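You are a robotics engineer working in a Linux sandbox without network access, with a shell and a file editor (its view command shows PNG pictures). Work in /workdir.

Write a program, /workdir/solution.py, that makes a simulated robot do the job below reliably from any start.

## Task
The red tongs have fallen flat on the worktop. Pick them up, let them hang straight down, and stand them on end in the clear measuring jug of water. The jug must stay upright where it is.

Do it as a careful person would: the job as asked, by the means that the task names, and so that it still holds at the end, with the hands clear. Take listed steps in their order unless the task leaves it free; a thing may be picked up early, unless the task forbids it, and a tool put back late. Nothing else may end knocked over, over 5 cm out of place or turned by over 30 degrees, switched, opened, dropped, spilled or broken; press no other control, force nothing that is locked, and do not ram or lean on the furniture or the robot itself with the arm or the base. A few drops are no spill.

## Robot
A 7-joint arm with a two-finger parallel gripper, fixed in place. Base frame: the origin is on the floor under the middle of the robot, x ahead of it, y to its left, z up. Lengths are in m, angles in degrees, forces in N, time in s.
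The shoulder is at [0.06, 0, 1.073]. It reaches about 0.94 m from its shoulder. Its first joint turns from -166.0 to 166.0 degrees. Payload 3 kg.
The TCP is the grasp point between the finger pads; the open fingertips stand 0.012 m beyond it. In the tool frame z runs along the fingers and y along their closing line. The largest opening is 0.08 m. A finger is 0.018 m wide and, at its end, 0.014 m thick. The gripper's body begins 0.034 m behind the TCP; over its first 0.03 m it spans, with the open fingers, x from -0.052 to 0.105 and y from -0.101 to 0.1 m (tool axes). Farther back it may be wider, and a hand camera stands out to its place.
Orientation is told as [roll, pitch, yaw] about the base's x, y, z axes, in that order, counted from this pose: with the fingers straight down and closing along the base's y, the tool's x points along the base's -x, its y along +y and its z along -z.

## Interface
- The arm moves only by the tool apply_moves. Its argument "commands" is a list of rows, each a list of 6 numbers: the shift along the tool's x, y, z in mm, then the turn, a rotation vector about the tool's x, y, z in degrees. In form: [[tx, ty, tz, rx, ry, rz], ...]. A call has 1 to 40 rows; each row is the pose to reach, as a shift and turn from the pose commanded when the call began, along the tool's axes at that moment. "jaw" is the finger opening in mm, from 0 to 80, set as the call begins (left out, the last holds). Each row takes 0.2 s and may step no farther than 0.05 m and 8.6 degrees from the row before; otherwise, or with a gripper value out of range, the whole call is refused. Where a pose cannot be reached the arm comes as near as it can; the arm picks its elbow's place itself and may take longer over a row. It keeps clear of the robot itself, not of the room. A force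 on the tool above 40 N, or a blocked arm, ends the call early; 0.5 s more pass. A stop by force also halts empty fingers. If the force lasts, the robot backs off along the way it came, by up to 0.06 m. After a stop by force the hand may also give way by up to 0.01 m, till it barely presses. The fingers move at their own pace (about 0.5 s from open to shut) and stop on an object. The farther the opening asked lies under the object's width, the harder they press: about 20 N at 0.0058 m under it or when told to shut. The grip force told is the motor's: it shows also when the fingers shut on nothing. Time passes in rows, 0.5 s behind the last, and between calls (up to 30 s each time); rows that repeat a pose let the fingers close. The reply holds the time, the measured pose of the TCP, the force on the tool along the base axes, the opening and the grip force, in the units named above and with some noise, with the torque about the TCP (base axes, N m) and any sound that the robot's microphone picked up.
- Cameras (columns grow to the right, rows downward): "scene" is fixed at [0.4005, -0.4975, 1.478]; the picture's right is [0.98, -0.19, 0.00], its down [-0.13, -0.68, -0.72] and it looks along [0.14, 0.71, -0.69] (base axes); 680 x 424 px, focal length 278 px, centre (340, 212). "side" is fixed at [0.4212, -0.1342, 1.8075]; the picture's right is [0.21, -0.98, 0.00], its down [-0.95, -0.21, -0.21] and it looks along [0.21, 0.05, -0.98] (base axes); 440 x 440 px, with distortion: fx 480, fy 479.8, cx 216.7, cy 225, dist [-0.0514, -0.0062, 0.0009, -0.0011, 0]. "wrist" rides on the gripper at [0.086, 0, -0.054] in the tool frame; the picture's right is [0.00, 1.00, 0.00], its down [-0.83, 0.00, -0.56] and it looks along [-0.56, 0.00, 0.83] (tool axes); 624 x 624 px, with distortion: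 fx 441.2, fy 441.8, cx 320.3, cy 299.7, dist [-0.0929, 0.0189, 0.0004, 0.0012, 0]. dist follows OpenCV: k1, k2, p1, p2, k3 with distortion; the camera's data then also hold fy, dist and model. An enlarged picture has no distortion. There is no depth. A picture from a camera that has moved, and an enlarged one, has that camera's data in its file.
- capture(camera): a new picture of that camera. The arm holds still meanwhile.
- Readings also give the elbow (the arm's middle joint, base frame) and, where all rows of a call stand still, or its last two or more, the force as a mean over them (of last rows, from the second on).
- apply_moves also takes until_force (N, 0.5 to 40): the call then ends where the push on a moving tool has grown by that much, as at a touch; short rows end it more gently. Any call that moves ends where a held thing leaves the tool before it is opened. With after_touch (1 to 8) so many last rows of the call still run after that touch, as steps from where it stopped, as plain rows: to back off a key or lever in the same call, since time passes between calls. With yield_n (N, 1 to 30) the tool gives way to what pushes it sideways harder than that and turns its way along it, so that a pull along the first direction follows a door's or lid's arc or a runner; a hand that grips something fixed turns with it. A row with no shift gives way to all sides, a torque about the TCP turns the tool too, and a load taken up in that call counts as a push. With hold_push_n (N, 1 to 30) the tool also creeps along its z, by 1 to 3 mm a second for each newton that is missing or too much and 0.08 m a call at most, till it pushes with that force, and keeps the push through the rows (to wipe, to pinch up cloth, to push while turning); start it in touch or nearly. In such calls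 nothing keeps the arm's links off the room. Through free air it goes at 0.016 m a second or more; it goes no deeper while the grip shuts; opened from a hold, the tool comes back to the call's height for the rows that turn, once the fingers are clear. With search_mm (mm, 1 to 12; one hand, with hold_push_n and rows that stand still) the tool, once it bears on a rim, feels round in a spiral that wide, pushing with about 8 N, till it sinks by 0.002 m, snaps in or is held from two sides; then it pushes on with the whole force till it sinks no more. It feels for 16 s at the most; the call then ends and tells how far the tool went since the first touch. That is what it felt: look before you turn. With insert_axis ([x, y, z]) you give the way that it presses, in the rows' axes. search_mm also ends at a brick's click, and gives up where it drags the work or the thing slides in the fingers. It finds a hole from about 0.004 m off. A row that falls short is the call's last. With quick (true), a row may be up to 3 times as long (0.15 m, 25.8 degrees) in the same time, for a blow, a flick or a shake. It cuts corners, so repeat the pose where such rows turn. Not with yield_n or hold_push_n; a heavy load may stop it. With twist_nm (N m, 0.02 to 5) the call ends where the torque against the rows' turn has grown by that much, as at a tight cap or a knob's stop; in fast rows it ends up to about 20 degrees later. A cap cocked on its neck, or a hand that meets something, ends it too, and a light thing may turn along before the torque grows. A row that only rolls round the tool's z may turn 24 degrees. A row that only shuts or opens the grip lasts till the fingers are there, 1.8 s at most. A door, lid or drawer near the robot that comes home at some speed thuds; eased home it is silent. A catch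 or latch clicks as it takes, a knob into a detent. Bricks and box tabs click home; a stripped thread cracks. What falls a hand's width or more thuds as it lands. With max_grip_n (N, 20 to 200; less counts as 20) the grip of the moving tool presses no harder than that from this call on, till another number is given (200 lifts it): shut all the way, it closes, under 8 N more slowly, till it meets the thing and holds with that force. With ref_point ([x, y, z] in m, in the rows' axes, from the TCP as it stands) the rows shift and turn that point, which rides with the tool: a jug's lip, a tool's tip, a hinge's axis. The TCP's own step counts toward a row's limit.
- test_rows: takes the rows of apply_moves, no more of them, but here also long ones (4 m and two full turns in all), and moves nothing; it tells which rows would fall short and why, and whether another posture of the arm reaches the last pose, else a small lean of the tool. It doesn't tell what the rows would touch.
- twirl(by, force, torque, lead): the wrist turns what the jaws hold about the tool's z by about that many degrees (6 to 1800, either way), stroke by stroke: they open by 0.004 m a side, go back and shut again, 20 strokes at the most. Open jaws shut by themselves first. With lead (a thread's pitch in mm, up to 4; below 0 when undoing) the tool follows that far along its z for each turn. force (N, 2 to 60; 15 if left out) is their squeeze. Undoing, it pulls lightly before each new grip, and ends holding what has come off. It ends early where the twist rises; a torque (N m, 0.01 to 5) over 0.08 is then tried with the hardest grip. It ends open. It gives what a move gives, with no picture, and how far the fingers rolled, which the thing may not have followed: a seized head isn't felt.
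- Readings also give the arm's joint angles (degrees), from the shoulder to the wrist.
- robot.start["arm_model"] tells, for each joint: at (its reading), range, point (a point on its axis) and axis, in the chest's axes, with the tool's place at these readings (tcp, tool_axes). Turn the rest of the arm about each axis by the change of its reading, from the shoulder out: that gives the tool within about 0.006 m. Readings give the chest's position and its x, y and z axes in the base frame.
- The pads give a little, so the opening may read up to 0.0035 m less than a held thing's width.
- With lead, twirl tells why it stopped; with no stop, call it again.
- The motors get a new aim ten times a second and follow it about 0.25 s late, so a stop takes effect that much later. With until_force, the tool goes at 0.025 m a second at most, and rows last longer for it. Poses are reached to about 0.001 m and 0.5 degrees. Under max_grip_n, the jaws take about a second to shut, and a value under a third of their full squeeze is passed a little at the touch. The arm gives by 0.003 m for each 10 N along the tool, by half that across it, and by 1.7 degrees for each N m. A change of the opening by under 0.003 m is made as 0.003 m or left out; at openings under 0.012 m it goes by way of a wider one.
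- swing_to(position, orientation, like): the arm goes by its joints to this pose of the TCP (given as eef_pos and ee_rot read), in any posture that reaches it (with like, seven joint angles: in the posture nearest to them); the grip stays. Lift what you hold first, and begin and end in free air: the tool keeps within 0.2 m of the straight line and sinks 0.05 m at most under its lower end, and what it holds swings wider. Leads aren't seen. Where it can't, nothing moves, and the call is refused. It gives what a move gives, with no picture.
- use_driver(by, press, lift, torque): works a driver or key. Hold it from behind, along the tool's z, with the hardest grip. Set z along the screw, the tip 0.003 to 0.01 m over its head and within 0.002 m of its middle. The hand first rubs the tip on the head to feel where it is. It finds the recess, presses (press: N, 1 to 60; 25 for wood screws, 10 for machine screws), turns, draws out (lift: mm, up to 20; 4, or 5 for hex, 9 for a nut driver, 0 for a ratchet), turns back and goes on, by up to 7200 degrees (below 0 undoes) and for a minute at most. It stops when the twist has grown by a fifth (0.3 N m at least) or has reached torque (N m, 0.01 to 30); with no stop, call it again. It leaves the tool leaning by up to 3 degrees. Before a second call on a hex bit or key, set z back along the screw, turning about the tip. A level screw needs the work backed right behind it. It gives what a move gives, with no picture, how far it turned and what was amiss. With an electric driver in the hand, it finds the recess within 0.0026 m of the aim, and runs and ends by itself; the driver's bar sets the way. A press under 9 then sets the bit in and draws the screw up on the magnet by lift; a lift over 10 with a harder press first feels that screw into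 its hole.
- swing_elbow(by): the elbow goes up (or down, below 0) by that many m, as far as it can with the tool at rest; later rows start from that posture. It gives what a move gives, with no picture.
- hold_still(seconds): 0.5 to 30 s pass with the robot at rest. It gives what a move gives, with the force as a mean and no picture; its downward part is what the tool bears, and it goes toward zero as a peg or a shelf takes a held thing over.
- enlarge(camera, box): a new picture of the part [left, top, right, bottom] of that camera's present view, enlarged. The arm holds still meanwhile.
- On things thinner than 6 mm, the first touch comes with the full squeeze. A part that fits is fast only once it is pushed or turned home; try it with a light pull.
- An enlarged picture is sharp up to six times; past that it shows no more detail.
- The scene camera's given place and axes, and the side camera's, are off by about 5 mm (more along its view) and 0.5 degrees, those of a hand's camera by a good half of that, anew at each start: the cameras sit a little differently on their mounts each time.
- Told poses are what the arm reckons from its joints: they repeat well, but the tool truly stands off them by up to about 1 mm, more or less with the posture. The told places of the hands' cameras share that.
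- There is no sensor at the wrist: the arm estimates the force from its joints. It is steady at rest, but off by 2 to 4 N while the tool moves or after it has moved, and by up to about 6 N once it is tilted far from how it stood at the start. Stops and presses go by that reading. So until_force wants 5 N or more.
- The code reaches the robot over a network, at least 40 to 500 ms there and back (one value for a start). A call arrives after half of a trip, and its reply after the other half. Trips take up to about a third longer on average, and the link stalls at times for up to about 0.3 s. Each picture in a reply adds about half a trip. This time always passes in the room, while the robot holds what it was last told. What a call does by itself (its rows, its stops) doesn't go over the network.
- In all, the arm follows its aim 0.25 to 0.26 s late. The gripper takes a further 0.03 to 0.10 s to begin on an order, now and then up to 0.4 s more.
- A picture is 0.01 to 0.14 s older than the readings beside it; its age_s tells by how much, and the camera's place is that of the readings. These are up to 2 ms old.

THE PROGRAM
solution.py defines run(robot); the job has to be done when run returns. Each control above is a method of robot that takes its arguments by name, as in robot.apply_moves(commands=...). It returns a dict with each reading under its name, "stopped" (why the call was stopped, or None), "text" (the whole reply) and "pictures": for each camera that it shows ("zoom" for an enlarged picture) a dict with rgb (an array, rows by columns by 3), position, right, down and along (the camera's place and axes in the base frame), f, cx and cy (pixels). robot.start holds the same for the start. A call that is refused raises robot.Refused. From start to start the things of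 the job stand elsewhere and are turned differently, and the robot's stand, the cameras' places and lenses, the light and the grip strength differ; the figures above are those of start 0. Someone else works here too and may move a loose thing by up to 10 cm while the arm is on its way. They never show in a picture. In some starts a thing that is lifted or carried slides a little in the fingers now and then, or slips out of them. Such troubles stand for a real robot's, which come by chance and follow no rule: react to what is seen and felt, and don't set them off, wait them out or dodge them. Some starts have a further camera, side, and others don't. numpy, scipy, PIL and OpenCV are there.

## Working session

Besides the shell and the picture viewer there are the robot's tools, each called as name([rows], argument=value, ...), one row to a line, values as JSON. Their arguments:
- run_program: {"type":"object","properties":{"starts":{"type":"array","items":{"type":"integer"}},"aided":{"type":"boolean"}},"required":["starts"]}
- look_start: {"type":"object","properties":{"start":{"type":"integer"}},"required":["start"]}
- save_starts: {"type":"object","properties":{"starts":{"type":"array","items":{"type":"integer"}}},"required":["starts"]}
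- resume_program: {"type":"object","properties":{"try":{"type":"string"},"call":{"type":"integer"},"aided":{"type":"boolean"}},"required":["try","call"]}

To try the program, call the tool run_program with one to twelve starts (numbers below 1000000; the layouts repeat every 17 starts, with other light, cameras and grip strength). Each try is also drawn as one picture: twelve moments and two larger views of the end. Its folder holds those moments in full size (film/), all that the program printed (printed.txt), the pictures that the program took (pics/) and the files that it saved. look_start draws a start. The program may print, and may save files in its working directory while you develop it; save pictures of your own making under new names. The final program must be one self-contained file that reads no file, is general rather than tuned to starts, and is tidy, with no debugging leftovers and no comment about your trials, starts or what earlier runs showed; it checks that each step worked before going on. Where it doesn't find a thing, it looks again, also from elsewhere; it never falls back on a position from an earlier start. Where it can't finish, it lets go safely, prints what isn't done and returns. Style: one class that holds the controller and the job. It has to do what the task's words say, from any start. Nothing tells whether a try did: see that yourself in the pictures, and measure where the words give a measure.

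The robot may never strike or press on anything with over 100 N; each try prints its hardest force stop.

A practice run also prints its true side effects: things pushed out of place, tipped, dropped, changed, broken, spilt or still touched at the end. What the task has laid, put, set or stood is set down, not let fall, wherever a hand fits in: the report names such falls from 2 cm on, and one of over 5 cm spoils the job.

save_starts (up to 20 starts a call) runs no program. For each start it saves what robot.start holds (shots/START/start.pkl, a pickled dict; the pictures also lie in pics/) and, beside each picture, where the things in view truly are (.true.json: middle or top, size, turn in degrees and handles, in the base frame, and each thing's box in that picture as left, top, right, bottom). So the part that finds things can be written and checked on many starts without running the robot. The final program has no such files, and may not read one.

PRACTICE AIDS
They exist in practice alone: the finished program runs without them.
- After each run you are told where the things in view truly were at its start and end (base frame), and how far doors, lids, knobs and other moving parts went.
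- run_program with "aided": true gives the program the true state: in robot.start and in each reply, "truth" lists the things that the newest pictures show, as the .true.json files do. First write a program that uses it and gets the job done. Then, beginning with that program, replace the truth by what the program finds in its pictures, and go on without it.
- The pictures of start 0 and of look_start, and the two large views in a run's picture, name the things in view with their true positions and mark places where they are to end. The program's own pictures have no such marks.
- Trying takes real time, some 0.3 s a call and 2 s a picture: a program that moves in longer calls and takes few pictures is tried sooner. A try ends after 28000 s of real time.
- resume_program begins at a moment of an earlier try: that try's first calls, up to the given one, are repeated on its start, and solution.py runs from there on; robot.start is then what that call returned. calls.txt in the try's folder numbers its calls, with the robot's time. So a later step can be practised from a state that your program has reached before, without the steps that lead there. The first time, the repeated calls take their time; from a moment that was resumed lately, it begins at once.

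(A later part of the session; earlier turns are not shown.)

```bash
cd /workdir; wc core.py; sed -n 1,400p core.py
```

```text
  953  5787 49371 core.py
"""Pick up the red tongs, let them hang straight down and stand them in the jug.

The tongs are pinched lightly by the hinge and raised on their tips, so that they
swing down between the fingers. Everything is found with the wrist camera.

The tongs' frame has its origin in the hinge, x toward the tips, y across the
arms and z along the hinge pin. Lengths are in m, angles in degrees.
"""
import cv2
import numpy as np
from scipy.ndimage import map_coordinates
from scipy.optimize import minimize
from scipy.spatial.transform import Rotation

UP = np.array([0.0, 0.0, 1.0])
FINGERS_DOWN = np.diag([-1.0, 1.0, -1.0])

# The arm: wrist to TCP, the last joint's offset, shoulder to wrist at most.
HAND_LENGTH, WRIST_OFFSET, MAX_SPAN = 0.207, 0.088, 0.70
ROLL_MIDDLE, ROLL_TRAVEL = -45.0, 156.0
# The lowest points of the hand's body and camera, in the tool frame.
HAND_POINTS = np.array([(x, y, -0.034) for x in (-0.04, 0.04) for y in np.linspace(-0.1, 0.1, 5)]
                       + [(0.075, 0, -0.034), (0.105, 0.025, -0.034), (0.105, -0.025, -0.034)])
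# The outline of an open fingertip as the wrist camera sees it, in the tool frame.
FINGERTIP = 0.001 * np.array([
    (9.3, 49.1, 8.9), (9.3, 38.6, 8.8), (7.7, 37.9, 7.8), (6.0, 38.4, 6.6), (3.6, 37.7, 7.4),
    (0.4, 37.4, 6.4), (-1.4, 37.3, 4.0), (-1.9, 37.5, 1.2), (-2.6, 39.2, -0.4), (-5.2, 38.7, -1.0),
    (-6.3, 39.2, -6.6), (-6.5, 47.4, -6.7), (8.9, 47.9, -5.9), (10.0, 48.7, -6.4)])

# The tongs: hinge to tips, half their thickness, each arm's angle when free and when shut.
LENGTH, HALF_THICK, OPEN, SHUT = 0.26, 0.015, 6.2, 1.0
TONGS_POINTS = np.array([(-0.02, 0, 0), (0.05, 0, 0), (0.12, 0, 0), (0.19, 0.03, 0),
                         (0.19, -0.03, 0), (0.26, 0.035, 0), (0.26, -0.035, 0)])
# Their red parts: sections of an arm (x, half width, half height), and turned parts (radius, z).
SLEEVE = ((0.0229, 0.0019, 0.0071), (0.1594, 0.0019, 0.0071))
PADDLE = ((0.2084, 0.0013, 0.0057), (0.221, 0.0013, 0.0107), (0.2365, 0.0013, 0.0126),
          (0.252, 0.001, 0.0088), (0.2595, 0.0007, 0.0025))
RING = ((0.0038, 0), (0.0049, 0.002), (0.0073, 0.002), (0.0084, 0), (0.0073, -0.002), (0.0049, -0.002))
CAP = ((0.008, 0.0094), (0.008, 0.014), (0.0059, 0.0152))
# Their steel hinge, which hides some of the red.
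BARREL, RIVET = ((0.0072, -0.0094), (0.0072, 0.0094)), ((0.0036, 0.0152),)
# The pinch: its place along the tongs, its height, the jaws' gap (mm), how far they swing.
PINCH_AT, PINCH_HEIGHT, PINCH_JAW, SWING = 0.0185, 0.025, 17.7, 60.0

# The jug: heights over the worktop, and radii (the last one takes in the handle).
JUG_FLOOR, WATER_LEVEL, JUG_RIM = 0.004, 0.089, 0.145
WATER_RADIUS, RIM_RADIUS, JUG_RADIUS = 0.054, 0.057, 0.115
# The tongs are let go leaning this much, with their tips this far off the jug's middle.
FINAL_LEAN, FINAL_OFFSET = 1.0, 0.012

CLUTTER_HEIGHT, CARRY_HEIGHT = 0.08, 0.03
MAP_CORNER, MAP_CELL, MAP_SIZE = np.array([-1.1, -1.2]), 0.005, 480
WORK_JAW = 56.0


def turn(axes, angles):
    """Rotation matrices for turns about fixed axes; the angles may be arrays."""
    angles = np.stack(np.broadcast_arrays(*angles), -1).astype(float)
    flat = Rotation.from_euler(axes, angles.reshape(-1, len(axes)), degrees=True)
    return flat.as_matrix().reshape(angles.shape[:-1] + (3, 3))


def hand(yaw, pitch=0.0):
    """Tool axes with the camera looking toward yaw; pitch raises the camera's side."""
    return turn("yz", (pitch, yaw)) @ FINGERS_DOWN


def heading(angle):
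    angle = np.radians(angle)
    return np.stack([np.cos(angle), np.sin(angle), np.zeros_like(angle)], -1)


def bearing(vector):
    return np.degrees(np.arctan2(vector[..., 1], vector[..., 0]))


def wrap(angle):
    return (angle + 180) % 360 - 180


def level_distance(a, b):
    return np.linalg.norm((a - b)[..., :2], axis=-1)


def angle_between(axes_a, axes_b):
    return np.degrees(Rotation.from_matrix(axes_a.T @ axes_b).magnitude())


def place(points, origin, axes):
    """Body points (n, 3) in the base frame, for any array of poses: (..., n, 3)."""
    return origin[..., None, :] + points @ np.swapaxes(axes, -1, -2)


def disc(radius):
    return cv2.getStructuringElement(cv2.MORPH_ELLIPSE, (2 * radius + 1, 2 * radius + 1))


def blur(image, sigma):
    return cv2.GaussianBlur(image, (0, 0), sigma)


def project(view, points):
    q = (points - view["eye"]) @ view["lens"].T
    return q[..., :2] / np.maximum(q[..., 2:], 0.01)


def sample(image, uv, order=0, outside=0.0):
    rows_and_columns = [uv[..., 1].ravel(), uv[..., 0].ravel()]
    return map_coordinates(image, rows_and_columns, order=order, cval=outside).reshape(uv.shape[:-1])


def remounted(view, shift, twist):
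    """The view with its camera shifted, and turned about the TCP (both in tool axes)."""
    position, axes = view["tool"]
    spin = Rotation.from_rotvec(axes @ twist, degrees=True).as_matrix()
    return dict(view, eye=position + spin @ (view["eye"] - position) + axes @ shift, lens=view["lens"] @ spin.T)


def from_above(view, image, height, corner, cell, size):
    """The image laid on a level plane; its columns run along x, its rows along y."""
    plane = np.c_[[cell, 0, 0], [0, cell, 0], np.r_[corner[:2], height] - view["eye"]]
    return cv2.warpPerspective(image, view["lens"] @ plane, (size, size),
                               flags=cv2.INTER_LINEAR | cv2.WARP_INVERSE_MAP)


def arm_offset(along, spread):
    """How far an arm of the tongs stands off their middle line."""
    return 0.0064 + along * np.tan(np.radians(spread))


def place_in_hand(position, tool, swing, along, off=0.0):
    """The pose of tongs that are gripped at along and off from their hinge, and swung down by swing."""
    axes = tool @ FINGERS_DOWN @ turn("y", (swing,))
    return position - axes @ (along, 0, off), axes


def draw_tongs(view, hinge, axes, spread, box):
    """The red parts of the tongs as the view would show them inside the box."""
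    left, top, width, height = box
    canvas = np.zeros((3 * height, 3 * width), np.uint8)

    def fill(points, shade=255):
        uv = np.clip(project(view, place(points, hinge, axes)) - (left, top), -2000, 2000)
        cv2.fillConvexPoly(canvas, cv2.convexHull(np.int32(np.round((3 * uv + 1) * 16))), shade, cv2.LINE_8, 4)

    def turned_part(profile):
        return np.concatenate([radius * circle + z * facing for radius, z in profile])

    circle = heading(np.arange(0.0, 360, 22.5))
    facing = UP * np.sign((view["eye"] - hinge) @ axes[:, 2])
    fill(turned_part(CAP) * (1, 1, -1))
    for side in (1, -1):
        for sections in (SLEEVE, PADDLE):
            fill(np.array([(x, side * arm_offset(x, spread) + i * y, j * z)
                           for x, y, z in sections for i in (1, -1) for j in (1, -1)]))
    fill(turned_part(BARREL), 0)
    tube = np.array([[(-0.0131, 0, z) + radius * spoke for radius, z in RING] for spoke in circle])
    for piece in np.concatenate([tube, np.roll(tube, 1, 0)], 1):
        fill(piece)
    fill(turned_part(CAP))
    fill(turned_part(RIVET), 0)
    return cv2.resize(canvas, (width, height), interpolation=cv2.INTER_AREA) / np.float32(255)


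def probe_tongs(views, hinges, axes, spread):
    """A quick score, about 0 to 1, for many poses of the tongs at once."""
    def on_arms(stations):
        return np.array([(x, side * arm_offset(x, spread), 0) for x in stations for side in (1, -1)])
    red = place(on_arms([-0.01, 0.025, 0.05, 0.075, 0.1, 0.125, 0.153, 0.214, 0.235, 0.254]), hinges, axes)
    plain = place(on_arms([-0.04, 0.173, 0.195, 0.275]), hinges, axes)
    return np.mean([sample(v["strips"], project(v, red), outside=0.3).mean(-1)
                    - 0.5 * sample(v["red"], project(v, plain)).mean(-1) for v in views], 0)


def fit_tongs(views, hinge, axes, spread, freedom):
    """Refine a pose of the tongs; returns hinge, axes, spread and how well it matches (0 to 1).

    freedom: the likely error of the shift along and the turn about each axis, and of spread.
    """
    patches = []
    for view in views:
        drawn = draw_tongs(view, hinge, axes, spread, (0, 0) + view["red"].shape[::-1])
        weight = cv2.dilate(np.float32(drawn > 0), np.ones((61, 61))) * view["seen"]
        left, top, width, height = box = cv2.boundingRect(np.uint8(weight > 0))
        if (drawn * weight).sum() > 200:
            part = np.s_[top:top + height, left:left + width]
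            patches.append((view, box, weight[part], view["red"][part] * weight[part]))
    if not patches:
        return hinge, axes, spread, 0.0

    def pose(x):
        return hinge + axes @ x[:3], axes @ Rotation.from_rotvec(x[3:6], degrees=True).as_matrix()

    def drawing(x, sigma):
        return np.concatenate([blur(draw_tongs(view, *pose(x), spread + x[6], box) * weight, sigma).ravel()
                               for view, box, weight, _ in patches])

    free = np.flatnonzero(freedom)
    prior = np.diag(4 / np.array(freedom)[free] ** 2)
    steps = np.diag([0.0007, 0.0007, 0.0007, 2.0, 0.3, 0.3, 0.15])[free]
    x = np.zeros(7)
    for sigma in (9, 7, 5, 3, 2, 1, 1):
        shown = np.concatenate([blur(red, sigma).ravel() for *_, red in patches])
        slopes = np.array([(drawing(x + s, sigma) - drawing(x - s, sigma)) / (2 * s.sum()) for s in steps], float)
        x[free] -= np.linalg.solve(slopes @ slopes.T + prior, slopes @ (drawing(x, sigma) - shown) + prior @ x[free])
    drawn = drawing(x, 1)
    return *pose(x), spread + x[6], float(drawn @ shown / np.sqrt((drawn @ drawn) * (shown @ shown) + 1))


class TongsJob:
    """The controller and the job."""

    def __init__(self, robot):
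        self.robot = robot
        self.reading = robot.start
        self.sync()
        self.shoulder = np.add(robot.start["chest position"], robot.start["arm_model"]["point"][0])
        self.mount = []               # corrections of the wrist camera's told pose
        self.top = None               # the worktop's height
        self.edge = self.gap = None   # maps: distance to the worktop's edge, and to things on it
        self.room = None              # and to the nearer of the two
        self.jug = None               # the middle of the jug's foot
        self.tongs = None             # hinge and axes, as last seen
        self.grip = None              # the same in the tool frame, while they hang in the fingers
        self.way = []                 # the hand's poses while it raised and turned them
        self.slack = 0.0              # what their place may lack; it grows as they are shifted

    # ------------------------------------------------------------------ moving

    def sync(self):
        self.position = np.array(self.reading["eef_pos"], float)
        self.axes = turn("xyz", self.reading["ee_rot"]) @ FINGERS_DOWN

    def follow(self, poses, step=0.04, **options):
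        """Move the TCP through poses on straight lines. False if it was stopped or fell short."""
        rows, (position, axes) = [], (self.position, self.axes)
        for goal, goal_axes in poses:
            twist = Rotation.from_matrix(axes.T @ goal_axes).as_rotvec(degrees=True)
            count = int(np.ceil(max(np.linalg.norm(goal - position) / step, np.linalg.norm(twist) / 7.5, 1)))
            rows += [(position + (goal - position) * t, axes @ Rotation.from_rotvec(twist * t, degrees=True).as_matrix())
                     for t in np.arange(1, count + 1) / count]
            position, axes = goal, goal_axes
        for batch in np.array_split(np.arange(len(rows)), -(-len(rows) // 22)):
            commands = [np.r_[1000 * self.axes.T @ (rows[i][0] - self.position),
                              Rotation.from_matrix(self.axes.T @ rows[i][1]).as_rotvec(degrees=True)].tolist()
                        for i in batch]
            self.reading = self.robot.apply_moves(commands=commands, **options)
            self.position, self.axes = rows[batch[-1]]
            arrived = np.linalg.norm(self.position - self.reading["eef_pos"]) < 0.008 and not self.reading["stopped"]
            if self.reading["stopped"] or "out of reach" in self.reading["text"]:
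                self.sync()
            if not arrived:
                return False
        return True

    def go(self, position, axes=None, **options):
        return self.follow([(position, self.axes if axes is None else axes)], **options)

    def rest(self, rows=2, **options):
        return self.follow([(self.position, self.axes)] * rows, **options)

    def set_jaw(self, millimetres):
        self.rest(4, jaw=float(millimetres))

    def holds(self):
        return 0.005 < self.reading["opening"] < 0.04 and self.reading["grip_force"] > 2

    def azimuth(self, point):
        return bearing(point - self.shoulder)

    def posture(self, position, axes):
        """The distance from shoulder to wrist and the last joint's angle, for poses of the TCP."""
        x, y, z = np.moveaxis(np.einsum("...ji,...j->...i", axes, self.shoulder - position), -1, 0)
        roll = wrap(-np.degrees(np.arctan2(y, x)) - ROLL_MIDDLE) + ROLL_MIDDLE
        return np.hypot(np.hypot(x, y) - WRIST_OFFSET, z + HAND_LENGTH), roll

    def strain(self, position, axes, margin=0.0):
        """How far poses lie beyond the arm's reach or the wrist's range; 5 degrees count as 1 cm."""
        span, roll = self.posture(position, axes)
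        return np.maximum(0, margin + np.maximum(span - MAX_SPAN, 0.002 * (abs(roll - ROLL_MIDDLE) - ROLL_TRAVEL)))

    def drawn_in(self, position, axes):
        """The pose, moved level toward the shoulder until it is in reach."""
        inward = -0.004 * heading(self.azimuth(position))
        while self.posture(position, axes)[0] > MAX_SPAN + 0.004 and level_distance(position, self.shoulder) > 0.4:
            position = position + inward
        return position, axes

    def vertical(self, position, axes, start, end):
        """Poses over position from one height to another, kept in reach."""
        heights = np.linspace(start, end, int(abs(end - start) / 0.035) + 2)
        return [self.drawn_in(np.r_[position[:2], z], axes) for z in heights]

    def rise(self, height):
        if self.position[2] < height - 0.005:
            self.follow(self.vertical(self.position, self.axes, self.position[2], height)[1:])

    def travel(self, position, axes):
        """Take the empty hand to a pose high over the worktop."""
        self.rise(position[2])
        sweep = self.azimuth(position) - self.azimuth(self.position)
        if abs(sweep) > 50:
            self.follow([(self.shoulder + spun @ (self.position - self.shoulder), spun @ self.axes)
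                         for spun in turn("z", (np.linspace(0, sweep, 12)[1:],))])
        position, axes = self.drawn_in(position, axes)
        joints = self.reading["joint angles"]
        roll = float(self.posture(position, axes)[1])
        if abs(roll - joints[6]) < 25 and abs(joints[2]) < 15 and level_distance(position, self.position) < 0.3:
            return self.go(position, axes)
        orientation = Rotation.from_matrix(axes @ FINGERS_DOWN).as_euler("xyz", degrees=True)
        try:
            self.reading = self.robot.swing_to(position=position.tolist(), orientation=orientation.tolist(),
                                               like=[float(self.azimuth(position)), 10, 0, 90, 0, 60, roll])
        except self.robot.Refused:
            return self.go(position, axes)
        self.sync()
        return self.go(position, axes)

    def back_off(self):
        """Draw the fingers straight back; they open first unless they are shut on nothing."""
        self.grip = None
        if self.reading["opening"] > 0.003:
            self.set_jaw(WORK_JAW)
        self.go(*self.drawn_in(self.position - 0.07 * self.axes[:, 2], self.axes), step=0.02)

    # ------------------------------------------------------------------ seeing

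    def look(self):
        """A picture from the wrist camera, free of distortion, with its colour maps."""
        self.rest(1)
        picture = self.robot.capture(camera="wrist")["pictures"]["wrist"]
        height, width = picture["rgb"].shape[:2]
        lens = np.array([[picture["f"], 0, picture["cx"]],
                         [0, picture.get("fy", picture["f"]), picture["cy"]], [0, 0, 1]])
        wider = lens @ np.diag([0.95, 0.95, 1])
        x, y = cv2.initUndistortRectifyMap(lens, np.array(picture.get("dist", np.zeros(5)), float),
                                           None, wider, (width, height), cv2.CV_32FC1)
        rgb = cv2.remap(np.ascontiguousarray(picture["rgb"]), x, y, cv2.INTER_CUBIC, borderMode=cv2.BORDER_REPLICATE)
        position, axes = np.array(self.reading["eef_pos"]), turn("xyz", self.reading["ee_rot"]) @ FINGERS_DOWN
        view = {"eye": np.array(picture["position"]), "tool": (position, axes),
                "lens": wider @ np.array([picture["right"], picture["down"], picture["along"]]),
                "log": np.log(blur(np.float32(rgb), 0.6) + 12)}
        for correction in self.mount:
            view = remounted(view, *correction)
        frame = np.float32((x > 0) & (x < width - 1) & (y > 0) & (y < height - 1))
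        seen = frame.copy()
        inner = self.reading["opening"] / 2
        finger = [(-0.0035, 0.015, 0.013), (-0.0035, 0.019, -0.007), (0.004, 0.035, -0.035)]
        for side in (1, -1):
            for piece in (finger[:2], finger[1:]):
                corners = np.array([(x, side * (inner + y), z) for *ys, z in piece for y in ys for x in (-0.011, 0.011)])
                outline = np.int32(np.clip(project(view, place(corners, position, axes)), -3000, 3000))
                cv2.fillConvexPoly(seen, cv2.convexHull(outline), 0)
        r, g, b = np.moveaxis(view["log"], -1, 0)
        red = r - g - 0.5 * abs(g - b)
        red = np.clip((red - np.median(red) - 0.08) / 0.7, 0, 1)
        strips = blur(cv2.dilate(cv2.morphologyEx(red, cv2.MORPH_TOPHAT, np.ones((41, 41))), disc(3)), 2)
        grey = (r + g + b) / 3
        view.update(frame=frame, seen=seen, red=red, strips=np.where(seen > 0, strips, 0.3), grey=grey, teal=blur(g - r, 1),
                    grain=(blur(grey, 1) - blur(grey, 3)) * seen)
        view["speckle"] = cv2.medianBlur(np.uint8(np.minimum(2000 * abs(view["grain"]), 255)), 17) / np.float32(2000)
        return view

    def look_down(self, azimuth, radius):
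        """Look straight down on the worktop from well above it."""
        position = self.shoulder + np.clip(radius - 0.08, 0.45, 0.76) * heading(azimuth) + 0.215 * UP
        self.travel(position, hand(azimuth + 180, 34))
        return self.look()

    def look_around(self, point):
        """Two views of a place, from either side."""
        if self.reading["opening"] < 0.003:
            self.set_jaw(WORK_JAW)
        sides = (9, -9) if self.azimuth(self.position) > self.azimuth(point) else (-9, 9)
        return [self.look_down(self.azimuth(point) + side, level_distance(point, self.shoulder)) for side in sides]

    def correct_mount(self, views, shift, twist):
        self.mount.append((shift, twist))
        views[:] = [remounted(view, shift, twist) for view in views]

    def calibrate(self, views):
        """Correct the camera's place by where the open fingertips show in its pictures."""
        view, (position, axes) = views[-1], views[-1]["tool"]
        grey = np.median([v["grey"] for v in views], 0)
        sides = (np.roll(FINGERTIP, -1, 0) - FINGERTIP) / 6
        starts = np.concatenate([FINGERTIP + i * sides for i in range(6)])
        ends = starts + np.tile(sides, (6, 1))
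        mirror = np.array([1, -1, 1])
        starts, ends = (place(p, position, axes) for p in (np.r_[starts, ends * mirror], np.r_[ends, starts * mirror]))
        along = project(view, ends) - project(view, starts)
        lengths = np.linalg.norm(along, axis=1)
        inward = along[:, ::-1] * (1, -1) / lengths[:, None]

        def contrast(errors, image, reach):
            uv = project(view, (starts + ends) / 2 - (errors @ axes.T)[..., None, :])
            steps = sample(image, uv - reach * inward, 1) - sample(image, uv + reach * inward, 1)
            return np.clip(steps, -0.6, 0.6) @ lengths / lengths.sum()

        errors = np.mgrid[-12:13, -12:13, -12:13].reshape(3, -1).T / 1000
        scores = contrast(errors, blur(grey, 2), 3)
```

```bash
cd /workdir; sed -n 400,700p core.py
```

```text
        scores = contrast(errors, blur(grey, 2), 3)
        if scores.max() < 0.4:
            return
        rough, sharp = errors[scores.argmax()], blur(grey, 1.2)
        error = minimize(lambda e: -contrast(e, sharp, 0.5), rough, method="Nelder-Mead",
                         options={"initial_simplex": rough + 0.0005 * np.eye(4, 3), "xatol": 2e-5}).x
        self.correct_mount(views, error, np.zeros(3))

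    def measure_height(self, views):
        """Find the worktop's height and the camera's tilt for which neighbouring views agree best."""
        pairs = sorted(zip(views, views[1:]), key=lambda pair: -min(v["speckle"].mean() for v in pair))[:3]

        def agreement(height, twist):
            total = 0
            for a, b in pairs:
                corner = (a["eye"] + b["eye"]) / 2 - 0.27
                plans = (from_above(remounted(v, np.zeros(3), twist), v["grain"], height, corner, 0.002, 270) for v in (a, b))
                total += float(np.vdot(*(np.clip(plan, -0.1, 0.1) for plan in plans)))
            return total

        rough = max(self.shoulder[2] + np.arange(-0.4, 0.0, 0.003), key=lambda height: agreement(height, np.zeros(3)))
        best = minimize(lambda x: -agreement(rough + x[0] / 100, x[1:]), np.zeros(4), method="Nelder-Mead",
                        options={"initial_simplex": 0.3 * np.eye(5, 4), "xatol": 0.01, "fatol": 1}).x
        self.top = rough + best[0] / 100
        self.correct_mount(views, np.zeros(3), best[1:])

    def map_worktop(self, views):
        """Map the bare worktop, where neighbouring views show the same grain. Before it is open floor."""
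        def plan(view, name):
            return from_above(view, view[name], self.top, MAP_CORNER, MAP_CELL / 2, 2 * MAP_SIZE)

        def smooth(image):
            return blur(image, 3.5)[::2, ::2]

        def signed_distance(mask):
            inside, outside = (cv2.distanceTransform(np.uint8(m), cv2.DIST_L2, 5) for m in (mask, ~mask))
            return MAP_CELL * (inside - outside)

        seen = [plan(v, "seen") for v in views]
        grain = [np.clip(plan(v, "grain"), -0.06, 0.06) for v in views]
        speckled = smooth(sum((plan(v, "speckle") - 0.02) * s for v, s in zip(views, seen))) > 0
        agree = smooth(sum((a * b - 0.15 * (a * a + b * b)) * s * t
                           for a, b, s, t in zip(grain, grain[1:], seen, seen[1:]))) >= 0
        bare = np.uint8(speckled & agree)
        for operation, radius in ((cv2.MORPH_OPEN, 3), (cv2.MORPH_CLOSE, 7), (cv2.MORPH_OPEN, 9)):
            bare = cv2.morphologyEx(bare, operation, disc(radius))
        _, labels = cv2.connectedComponents(bare)
        bare = labels == np.bincount(labels[labels > 0], minlength=2)[1:].argmax() + 1
        cells = MAP_CORNER + MAP_CELL * np.dstack(np.meshgrid(np.arange(MAP_SIZE), np.arange(MAP_SIZE)))
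        radius = level_distance(cells, self.shoulder[:2])
        sector = np.int32(bearing(cells - self.shoulder[:2]) + 180)
        front = np.full(361, np.inf)
        np.minimum.at(front, sector[bare], radius[bare])
        self.room = signed_distance(bare)
        self.edge = signed_distance(radius >= front[sector])
        self.gap = signed_distance(bare | (radius < front[sector] + 0.04))

    def spot_jug(self, view, near, reach):
        """The jug's place near a point, by the teal disc of its water, and a score from 0 to 1."""
        cell = 0.002
        size, corner, level = int(2 * (reach + 0.06) / cell), near[:2] - reach - 0.06, self.top + WATER_LEVEL
        teal = blur(from_above(view, view["teal"], level, corner, cell, size), 0.75)
        clear = cv2.erode(from_above(view, view["seen"] * (view["red"] < 0.15), level, corner, cell, size), disc(2))
        dx, dy = (cv2.Sobel(teal, -1, *order) / (8 * cell) for order in ((1, 0), (0, 1)))
        scale = clear / (np.hypot(dx, dy) + 4)
        y, x = np.mgrid[-30:31, -30:31]
        distance = np.hypot(x, y) + 1e-6
        ring = np.clip(1 - abs(distance - WATER_RADIUS / cell), 0, 1)
        ring /= ring.sum()
        across, down, shown = (cv2.filter2D(image, -1, kernel, borderType=cv2.BORDER_CONSTANT) for image, kernel in
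                               ((dx * scale, ring * x / distance), (dy * scale, ring * y / distance), (clear, ring)))
        score = -(across + down) / np.maximum(shown, 0.75)
        row, column = np.unravel_index(score.argmax(), score.shape)
        return np.r_[corner + cell * np.array([column, row]), self.top], score.max()

    def spot_tongs(self, views):
        """The tongs in these views, lying flat, on edge, upright or in the jug; None if not there."""
        yaws = np.arange(0.0, 360, 3)
        anchor = np.array([0.09, arm_offset(0.09, OPEN), 0])
        rays = []
        for view in views:
            rows, columns = np.nonzero((view["strips"][::4, ::4] > 0.6) & (view["red"][::4, ::4] > 0.5))
            pixels = np.c_[4 * columns, 4 * rows, np.ones(len(rows))][::len(rows) // 500 + 1]
            rays.append((view["eye"], pixels @ np.linalg.inv(view["lens"]).T))
        guesses = []
        for roll, pitch, height in ((0, 0, HALF_THICK), (90, -OPEN, 0.009), (0, 90, LENGTH)):
            axes = turn("xyz", (roll, pitch, yaws))
            anchors = axes @ anchor
            level = self.top + height + anchors[0, 2]
            points = np.concatenate([eye + ray * (level - eye[2]) / ray[:, 2:] for eye, ray in rays])
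            guesses.append((points[:, None] - anchors, axes))
        if self.jug is not None:
            roll, pitch, yaw = np.mgrid[0:180:20, 62:86:4, 0:360:10].reshape(3, -1)
            axes = turn("xyz", (roll, pitch, yaw))
            tips = self.jug + np.mgrid[-2:3, -2:3, 0:1].reshape(3, -1).T * 0.01 + JUG_FLOOR * UP
            guesses.append((tips[:, None] - LENGTH * axes[:, :, 0], axes))
        freedom = (0.02, 0.02, 0.02, 20, 10, 10, 0) if len(views) > 1 else (0.02, 0.02, 0, 0, 0, 10, 0)
        best, best_match = None, 0.7
        for hinges, axes in guesses:
            if len(hinges):
                scores = probe_tongs(views, hinges, axes, OPEN)
                i, j = np.unravel_index(scores.argmax(), scores.shape)
                if scores[i, j] > 0.5:
                    *pose, _, match = fit_tongs(views, hinges[i, j], axes[j], OPEN, freedom)
                    if 0.45 < match < 0.9:
                        *pose, _, match = fit_tongs(views, *pose, OPEN, freedom)
                    if match > best_match:
                        best, best_match = tuple(pose), match
        return best

    def survey(self, radius, everywhere=False):
        """Look over the worktop as far as it goes, and map it. True if tongs and jug were seen."""
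        self.set_jaw(80)
        views = {}
        for azimuths, leading in ((range(22, -67, -22), np.s_[:, -200:]), (range(44, 133, 22), np.s_[:, :200])):
            for azimuth in azimuths:
                view = views[azimuth] = self.look_down(azimuth, radius)
                if not everywhere and (view["speckle"][leading] > 0.02).mean() < 0.2:
                    break
        views = [views[azimuth] for azimuth in sorted(views)]
        if max((v["speckle"] > 0.02).mean() for v in views) < 0.1:
            return False
        self.calibrate(views)
        self.measure_height(views)
        self.map_worktop(views)
        self.jug = self.tongs = None
        sightings = sorted((self.spot_jug(v, v["eye"], 0.35) for v in views), key=lambda found: -found[1])
        for point, score in sightings[:3]:
            if score < 0.65:
                above = self.look_down(self.azimuth(point), level_distance(point, self.shoulder) + 0.03)
                point, score = self.spot_jug(above, point, 0.12)
            if score > 0.52:
                self.jug = point
                break
        sightings = [(pose, v) for v in views if (pose := self.spot_tongs([v]))]
        sightings.sort(key=lambda found: level_distance(self.middle(found[0]), found[1]["eye"]))
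        for pose, _ in sightings:
            if self.find_tongs(self.middle(pose)):
                break
        return self.jug is not None and self.tongs is not None

    def find_tongs(self, near):
        """Look for the tongs, and for the jug if it shows, around a point."""
        views = self.look_around(near)
        if self.jug is not None:
            point, score = max((self.spot_jug(v, self.jug, 0.13) for v in views), key=lambda found: found[1])
            if score > 0.55:
                self.jug = point
        self.tongs = self.spot_tongs(views)
        return self.tongs is not None

    def tongs_stayed(self, tolerance):
        """Look again from close by and refine the pose. False if the tongs are not where they were."""
        hinge, axes = self.tongs
        plumb = np.eye(3)[abs(axes[2]).argmax()]
        *pose, _, match = fit_tongs([self.look()], hinge, axes, OPEN, np.r_[0.02 * (1 - plumb), 10 * plumb, 0])
        if match < 0.7:
            return False
        self.tongs = tuple(pose)
        return np.linalg.norm(pose[0] - hinge) < tolerance and angle_between(pose[1], axes) < 4

    def measure_grip(self, view):
        """See how the tongs hang in the fingers. False if they are not there."""
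        if not self.holds():
            return False
        view = dict(view, seen=view["frame"])
        position, tool = view["tool"]
        small = dict(view, lens=np.diag([0.25, 0.25, 1]) @ view["lens"])
        shown = blur(view["red"], 6)[::4, ::4]

        def likeness(pose):
            drawn = blur(draw_tongs(small, *pose, SHUT, (0, 0) + shown.shape[::-1]), 1.5)
            return np.vdot(drawn, shown) / np.sqrt(np.vdot(drawn, drawn) + 1)

        def grips():
            if self.grip is not None:
                yield self.held()
            for swings in ((SWING, SWING - 6, SWING + 6), range(20, 111, 5)):
                yield max((place_in_hand(position, tool, swing, along, off) for swing in swings
                           for along in np.arange(-0.003, 0.035, 0.005) for off in (-0.006, -0.001, 0.004)), key=likeness)

        fits = []
        for guess in grips():
            fits.append(fit_tongs([view], *guess, SHUT, (0.01, 0.002, 0.005, 3, 5, 2, 3)))
            if fits[-1][3] > 0.9:
                break
        hinge, axes, spread, match = max(fits, key=lambda fit: fit[3])
        if match < 0.7:
            return False
        around_tips = np.zeros_like(view["seen"])
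        cv2.circle(around_tips, np.int32(project(view, hinge + 0.23 * axes[:, 0])).tolist(), 60, 1, -1)
        view["seen"] = view["seen"] * around_tips
        *pose, _, match = fit_tongs([view], hinge, axes, spread, (0, 0, 0, 0, 5, 2, 2))
        if match > 0.6:
            hinge, axes = pose
        self.grip = tool.T @ (hinge - position), tool.T @ axes
        return True

    # ---------------------------------------------------------------- planning

    @staticmethod
    def middle(pose):
        return pose[0] + 0.12 * pose[1][:, 0]

    @staticmethod
    def on_map(grid, points):
        return sample(grid, (points[..., :2] - MAP_CORNER) / MAP_CELL, outside=-1.0)

    def crowding(self, points, margin=0.0):
        """How far the worst of a body's points (..., n, 3) reaches into the jug's or other things' room."""
        height = points[..., 2] - self.top
        jug = (JUG_RADIUS + 0.01 + margin - level_distance(points, self.jug)) * (height < JUG_RIM + 0.015)
        others = (margin - self.on_map(self.gap, points)) * (height < CLUTTER_HEIGHT)
        return np.maximum(0, np.maximum(3 * jug, others).max(-1))

    def hand_trouble(self, position, axes, margin=0.0):
        return 3 * self.strain(position, axes, margin) + self.crowding(place(HAND_POINTS, position, axes), margin)

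    def swing_point(self, hinge, yaw, angle):
        """Where the pinch is when the tongs are raised by angle on their tips."""
        lever, angle = LENGTH - PINCH_AT - 0.013, np.radians(angle)
        along = PINCH_AT + lever * (1 - np.cos(angle))
        return hinge * (1, 1, 0) + along * heading(yaw) + (self.top + PINCH_HEIGHT + lever * np.sin(angle)) * UP

    def swing_trouble(self, hinge, yaw, margin=0.0):
        """Zero where flat tongs can be raised on their tips and turned, their hinge never toward the edge."""
        axes = hand(yaw)
        trouble = 3 * self.strain(self.swing_point(hinge, yaw, 0) + 0.05 * UP, axes, margin)
        for angle in (0, 15, 30, SWING + 5):
            trouble = np.maximum(trouble, self.hand_trouble(self.swing_point(hinge, yaw, angle), axes, margin))
        points = place(TONGS_POINTS, hinge, turn("z", (yaw,)))
        overhang = np.maximum(0, 0.025 + 2 * margin - self.on_map(self.room, points[..., 1:, :]).min(-1))
        inland, tips_inland = self.on_map(self.edge, hinge), self.on_map(self.edge, hinge + LENGTH * heading(yaw))
        exposed = np.maximum(0, np.maximum(0.1, tips_inland - 0.04) + 2 * margin - inland)
        long_turn = 0.002 * np.maximum(0, self.posture(hinge, axes)[1] + 20)
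        return trouble + overhang + exposed + long_turn + self.crowding(points, margin)

    def plan_shift(self):
        """A grasp, and the nearest good place to lay the tongs: (along, tool axes, their new pose)."""
        hinge, axes = self.tongs
        yaw = bearing(axes[:, 0])
        dx, dy, spin = np.mgrid[-0.24:0.25:0.02, -0.24:0.25:0.02, -180:181:10].reshape(3, -1)
        middles = self.middle(self.tongs) * (1, 1, 0) + np.c_[dx, dy, 0 * dx + self.top + HALF_THICK]
        hinges = middles - 0.12 * heading(yaw + spin)
        room = np.minimum(self.on_map(self.room, middles), self.on_map(self.room, hinges + 0.22 * heading(yaw + spin)))
        cost = (20 * self.swing_trouble(hinges, yaw + spin, 0.012) + 0.5 * np.hypot(dx, dy) + 0.0005 * abs(spin)
                - 1.5 * np.minimum(room, 0.12))
        best = np.argsort(cost)[:2500]
        hinges, spin, cost = hinges[best], spin[best], cost[best]
        outward = heading(self.azimuth(self.middle(self.tongs)))
        plans = []
        for along in (0.05, 0.08, 0.11, 0.14):
            for flip in (0, 180):
                for lean in (0, 12, 24):
                    tool = Rotation.from_rotvec(lean * np.cross(outward, UP), degrees=True).as_matrix()
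                    tool = tool @ self.face_up(axes) @ hand(flip)
                    start = self.grasp_point(along, tool)
                    ends = hinges + along * heading(yaw + spin) + (start - hinge - along * axes[:, 0])
                    roll = self.posture(start, tool)[1] - spin + wrap(self.azimuth(ends) - self.azimuth(start))
                    total = (cost + 20 * self.hand_trouble(start, tool, 0.005) + 0.003 * lean + abs(along - 0.08)
                             + 0.1 * np.maximum(0, abs(roll - ROLL_MIDDLE) - ROLL_TRAVEL))
                    for t, lift in ((0, 0.04), (0.2, 0.03), (0.4, 0.03), (0.6, 0.03), (0.8, 0.03), (1, 0.04), (1, 0)):
                        position, spun = start + t * (ends - start) + lift * UP, turn("z", (t * spin,))
                        points = place(TONGS_POINTS - (along, 0, 0), position, spun @ axes)
                        exposed = np.maximum(0, 0.08 - self.on_map(self.edge, points[:, 2]))
                        total = total + 5 * (self.hand_trouble(position, spun @ tool) + self.crowding(points)) + exposed
                    i = total.argmin()
                    plans.append((total[i], along, tool, hinges[i], spin[i]))
        return min(plans, key=lambda plan: plan[0])[1:]

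    def plan_way(self):
        """Poses that take the held tongs to a place beside the jug that is clear and far from the edge."""
        pivot = (self.position + self.tips()) / 2
        dx, dy, bow = np.mgrid[-0.36:0.37:0.02, -0.36:0.37:0.02, -0.12:0.13:0.04].reshape(3, -1)
        shifts = (self.jug - pivot) * (1, 1, 0) + np.c_[dx, dy, 0 * dx]
        bows = bow[:, None] * heading(self.azimuth(pivot + shifts / 2))
        roll = self.posture(self.position, self.axes)[1]
        spin = roll + 165 + wrap(self.azimuth(pivot + shifts) - self.azimuth(self.position))
        stations = place(np.array([(x, 0, 0) for x in (0.14, 0.2, LENGTH)]), *self.grip)
        cost, paths = 0.3 * abs(bow), []
        for t in np.linspace(0, 1, 17)[1:]:
            spun = turn("z", (t * spin,))
            position = pivot + t * shifts + np.sin(np.pi * t) * bows + spun @ (self.position - pivot)
            axes = spun @ self.axes
            points = place(stations, position, axes)
            beyond_hinge = np.minimum(self.on_map(self.edge, position + 0.16 * axes[:, :, 0]), 0.12)
            room = np.minimum(self.on_map(self.room, points).min(-1), 0.08)
            cost += 10 * self.strain(position, axes) + 3 * self.crowding(points, 0.02) - 0.3 * room - beyond_hinge
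            paths.append((position, axes))
        plumb = position * (1, 1, 0) + self.top * UP
        cost += (30 * self.crowding(plumb[:, None], 0.04) + level_distance(plumb, self.jug)
                 - 3 * np.minimum(self.on_map(self.edge, plumb), 0.22) - np.minimum(self.on_map(self.gap, plumb), 0.1))
        best = cost.argmin()
        return [(position[best], axes[best]) for position, axes in paths]

    @staticmethod
    def face_up(axes):
        """The tongs look the same from both faces: their axes with z upward."""
        return axes if axes[2, 2] >= 0 else axes * (1, -1, -1)

    def grasp_point(self, along, tool):
```

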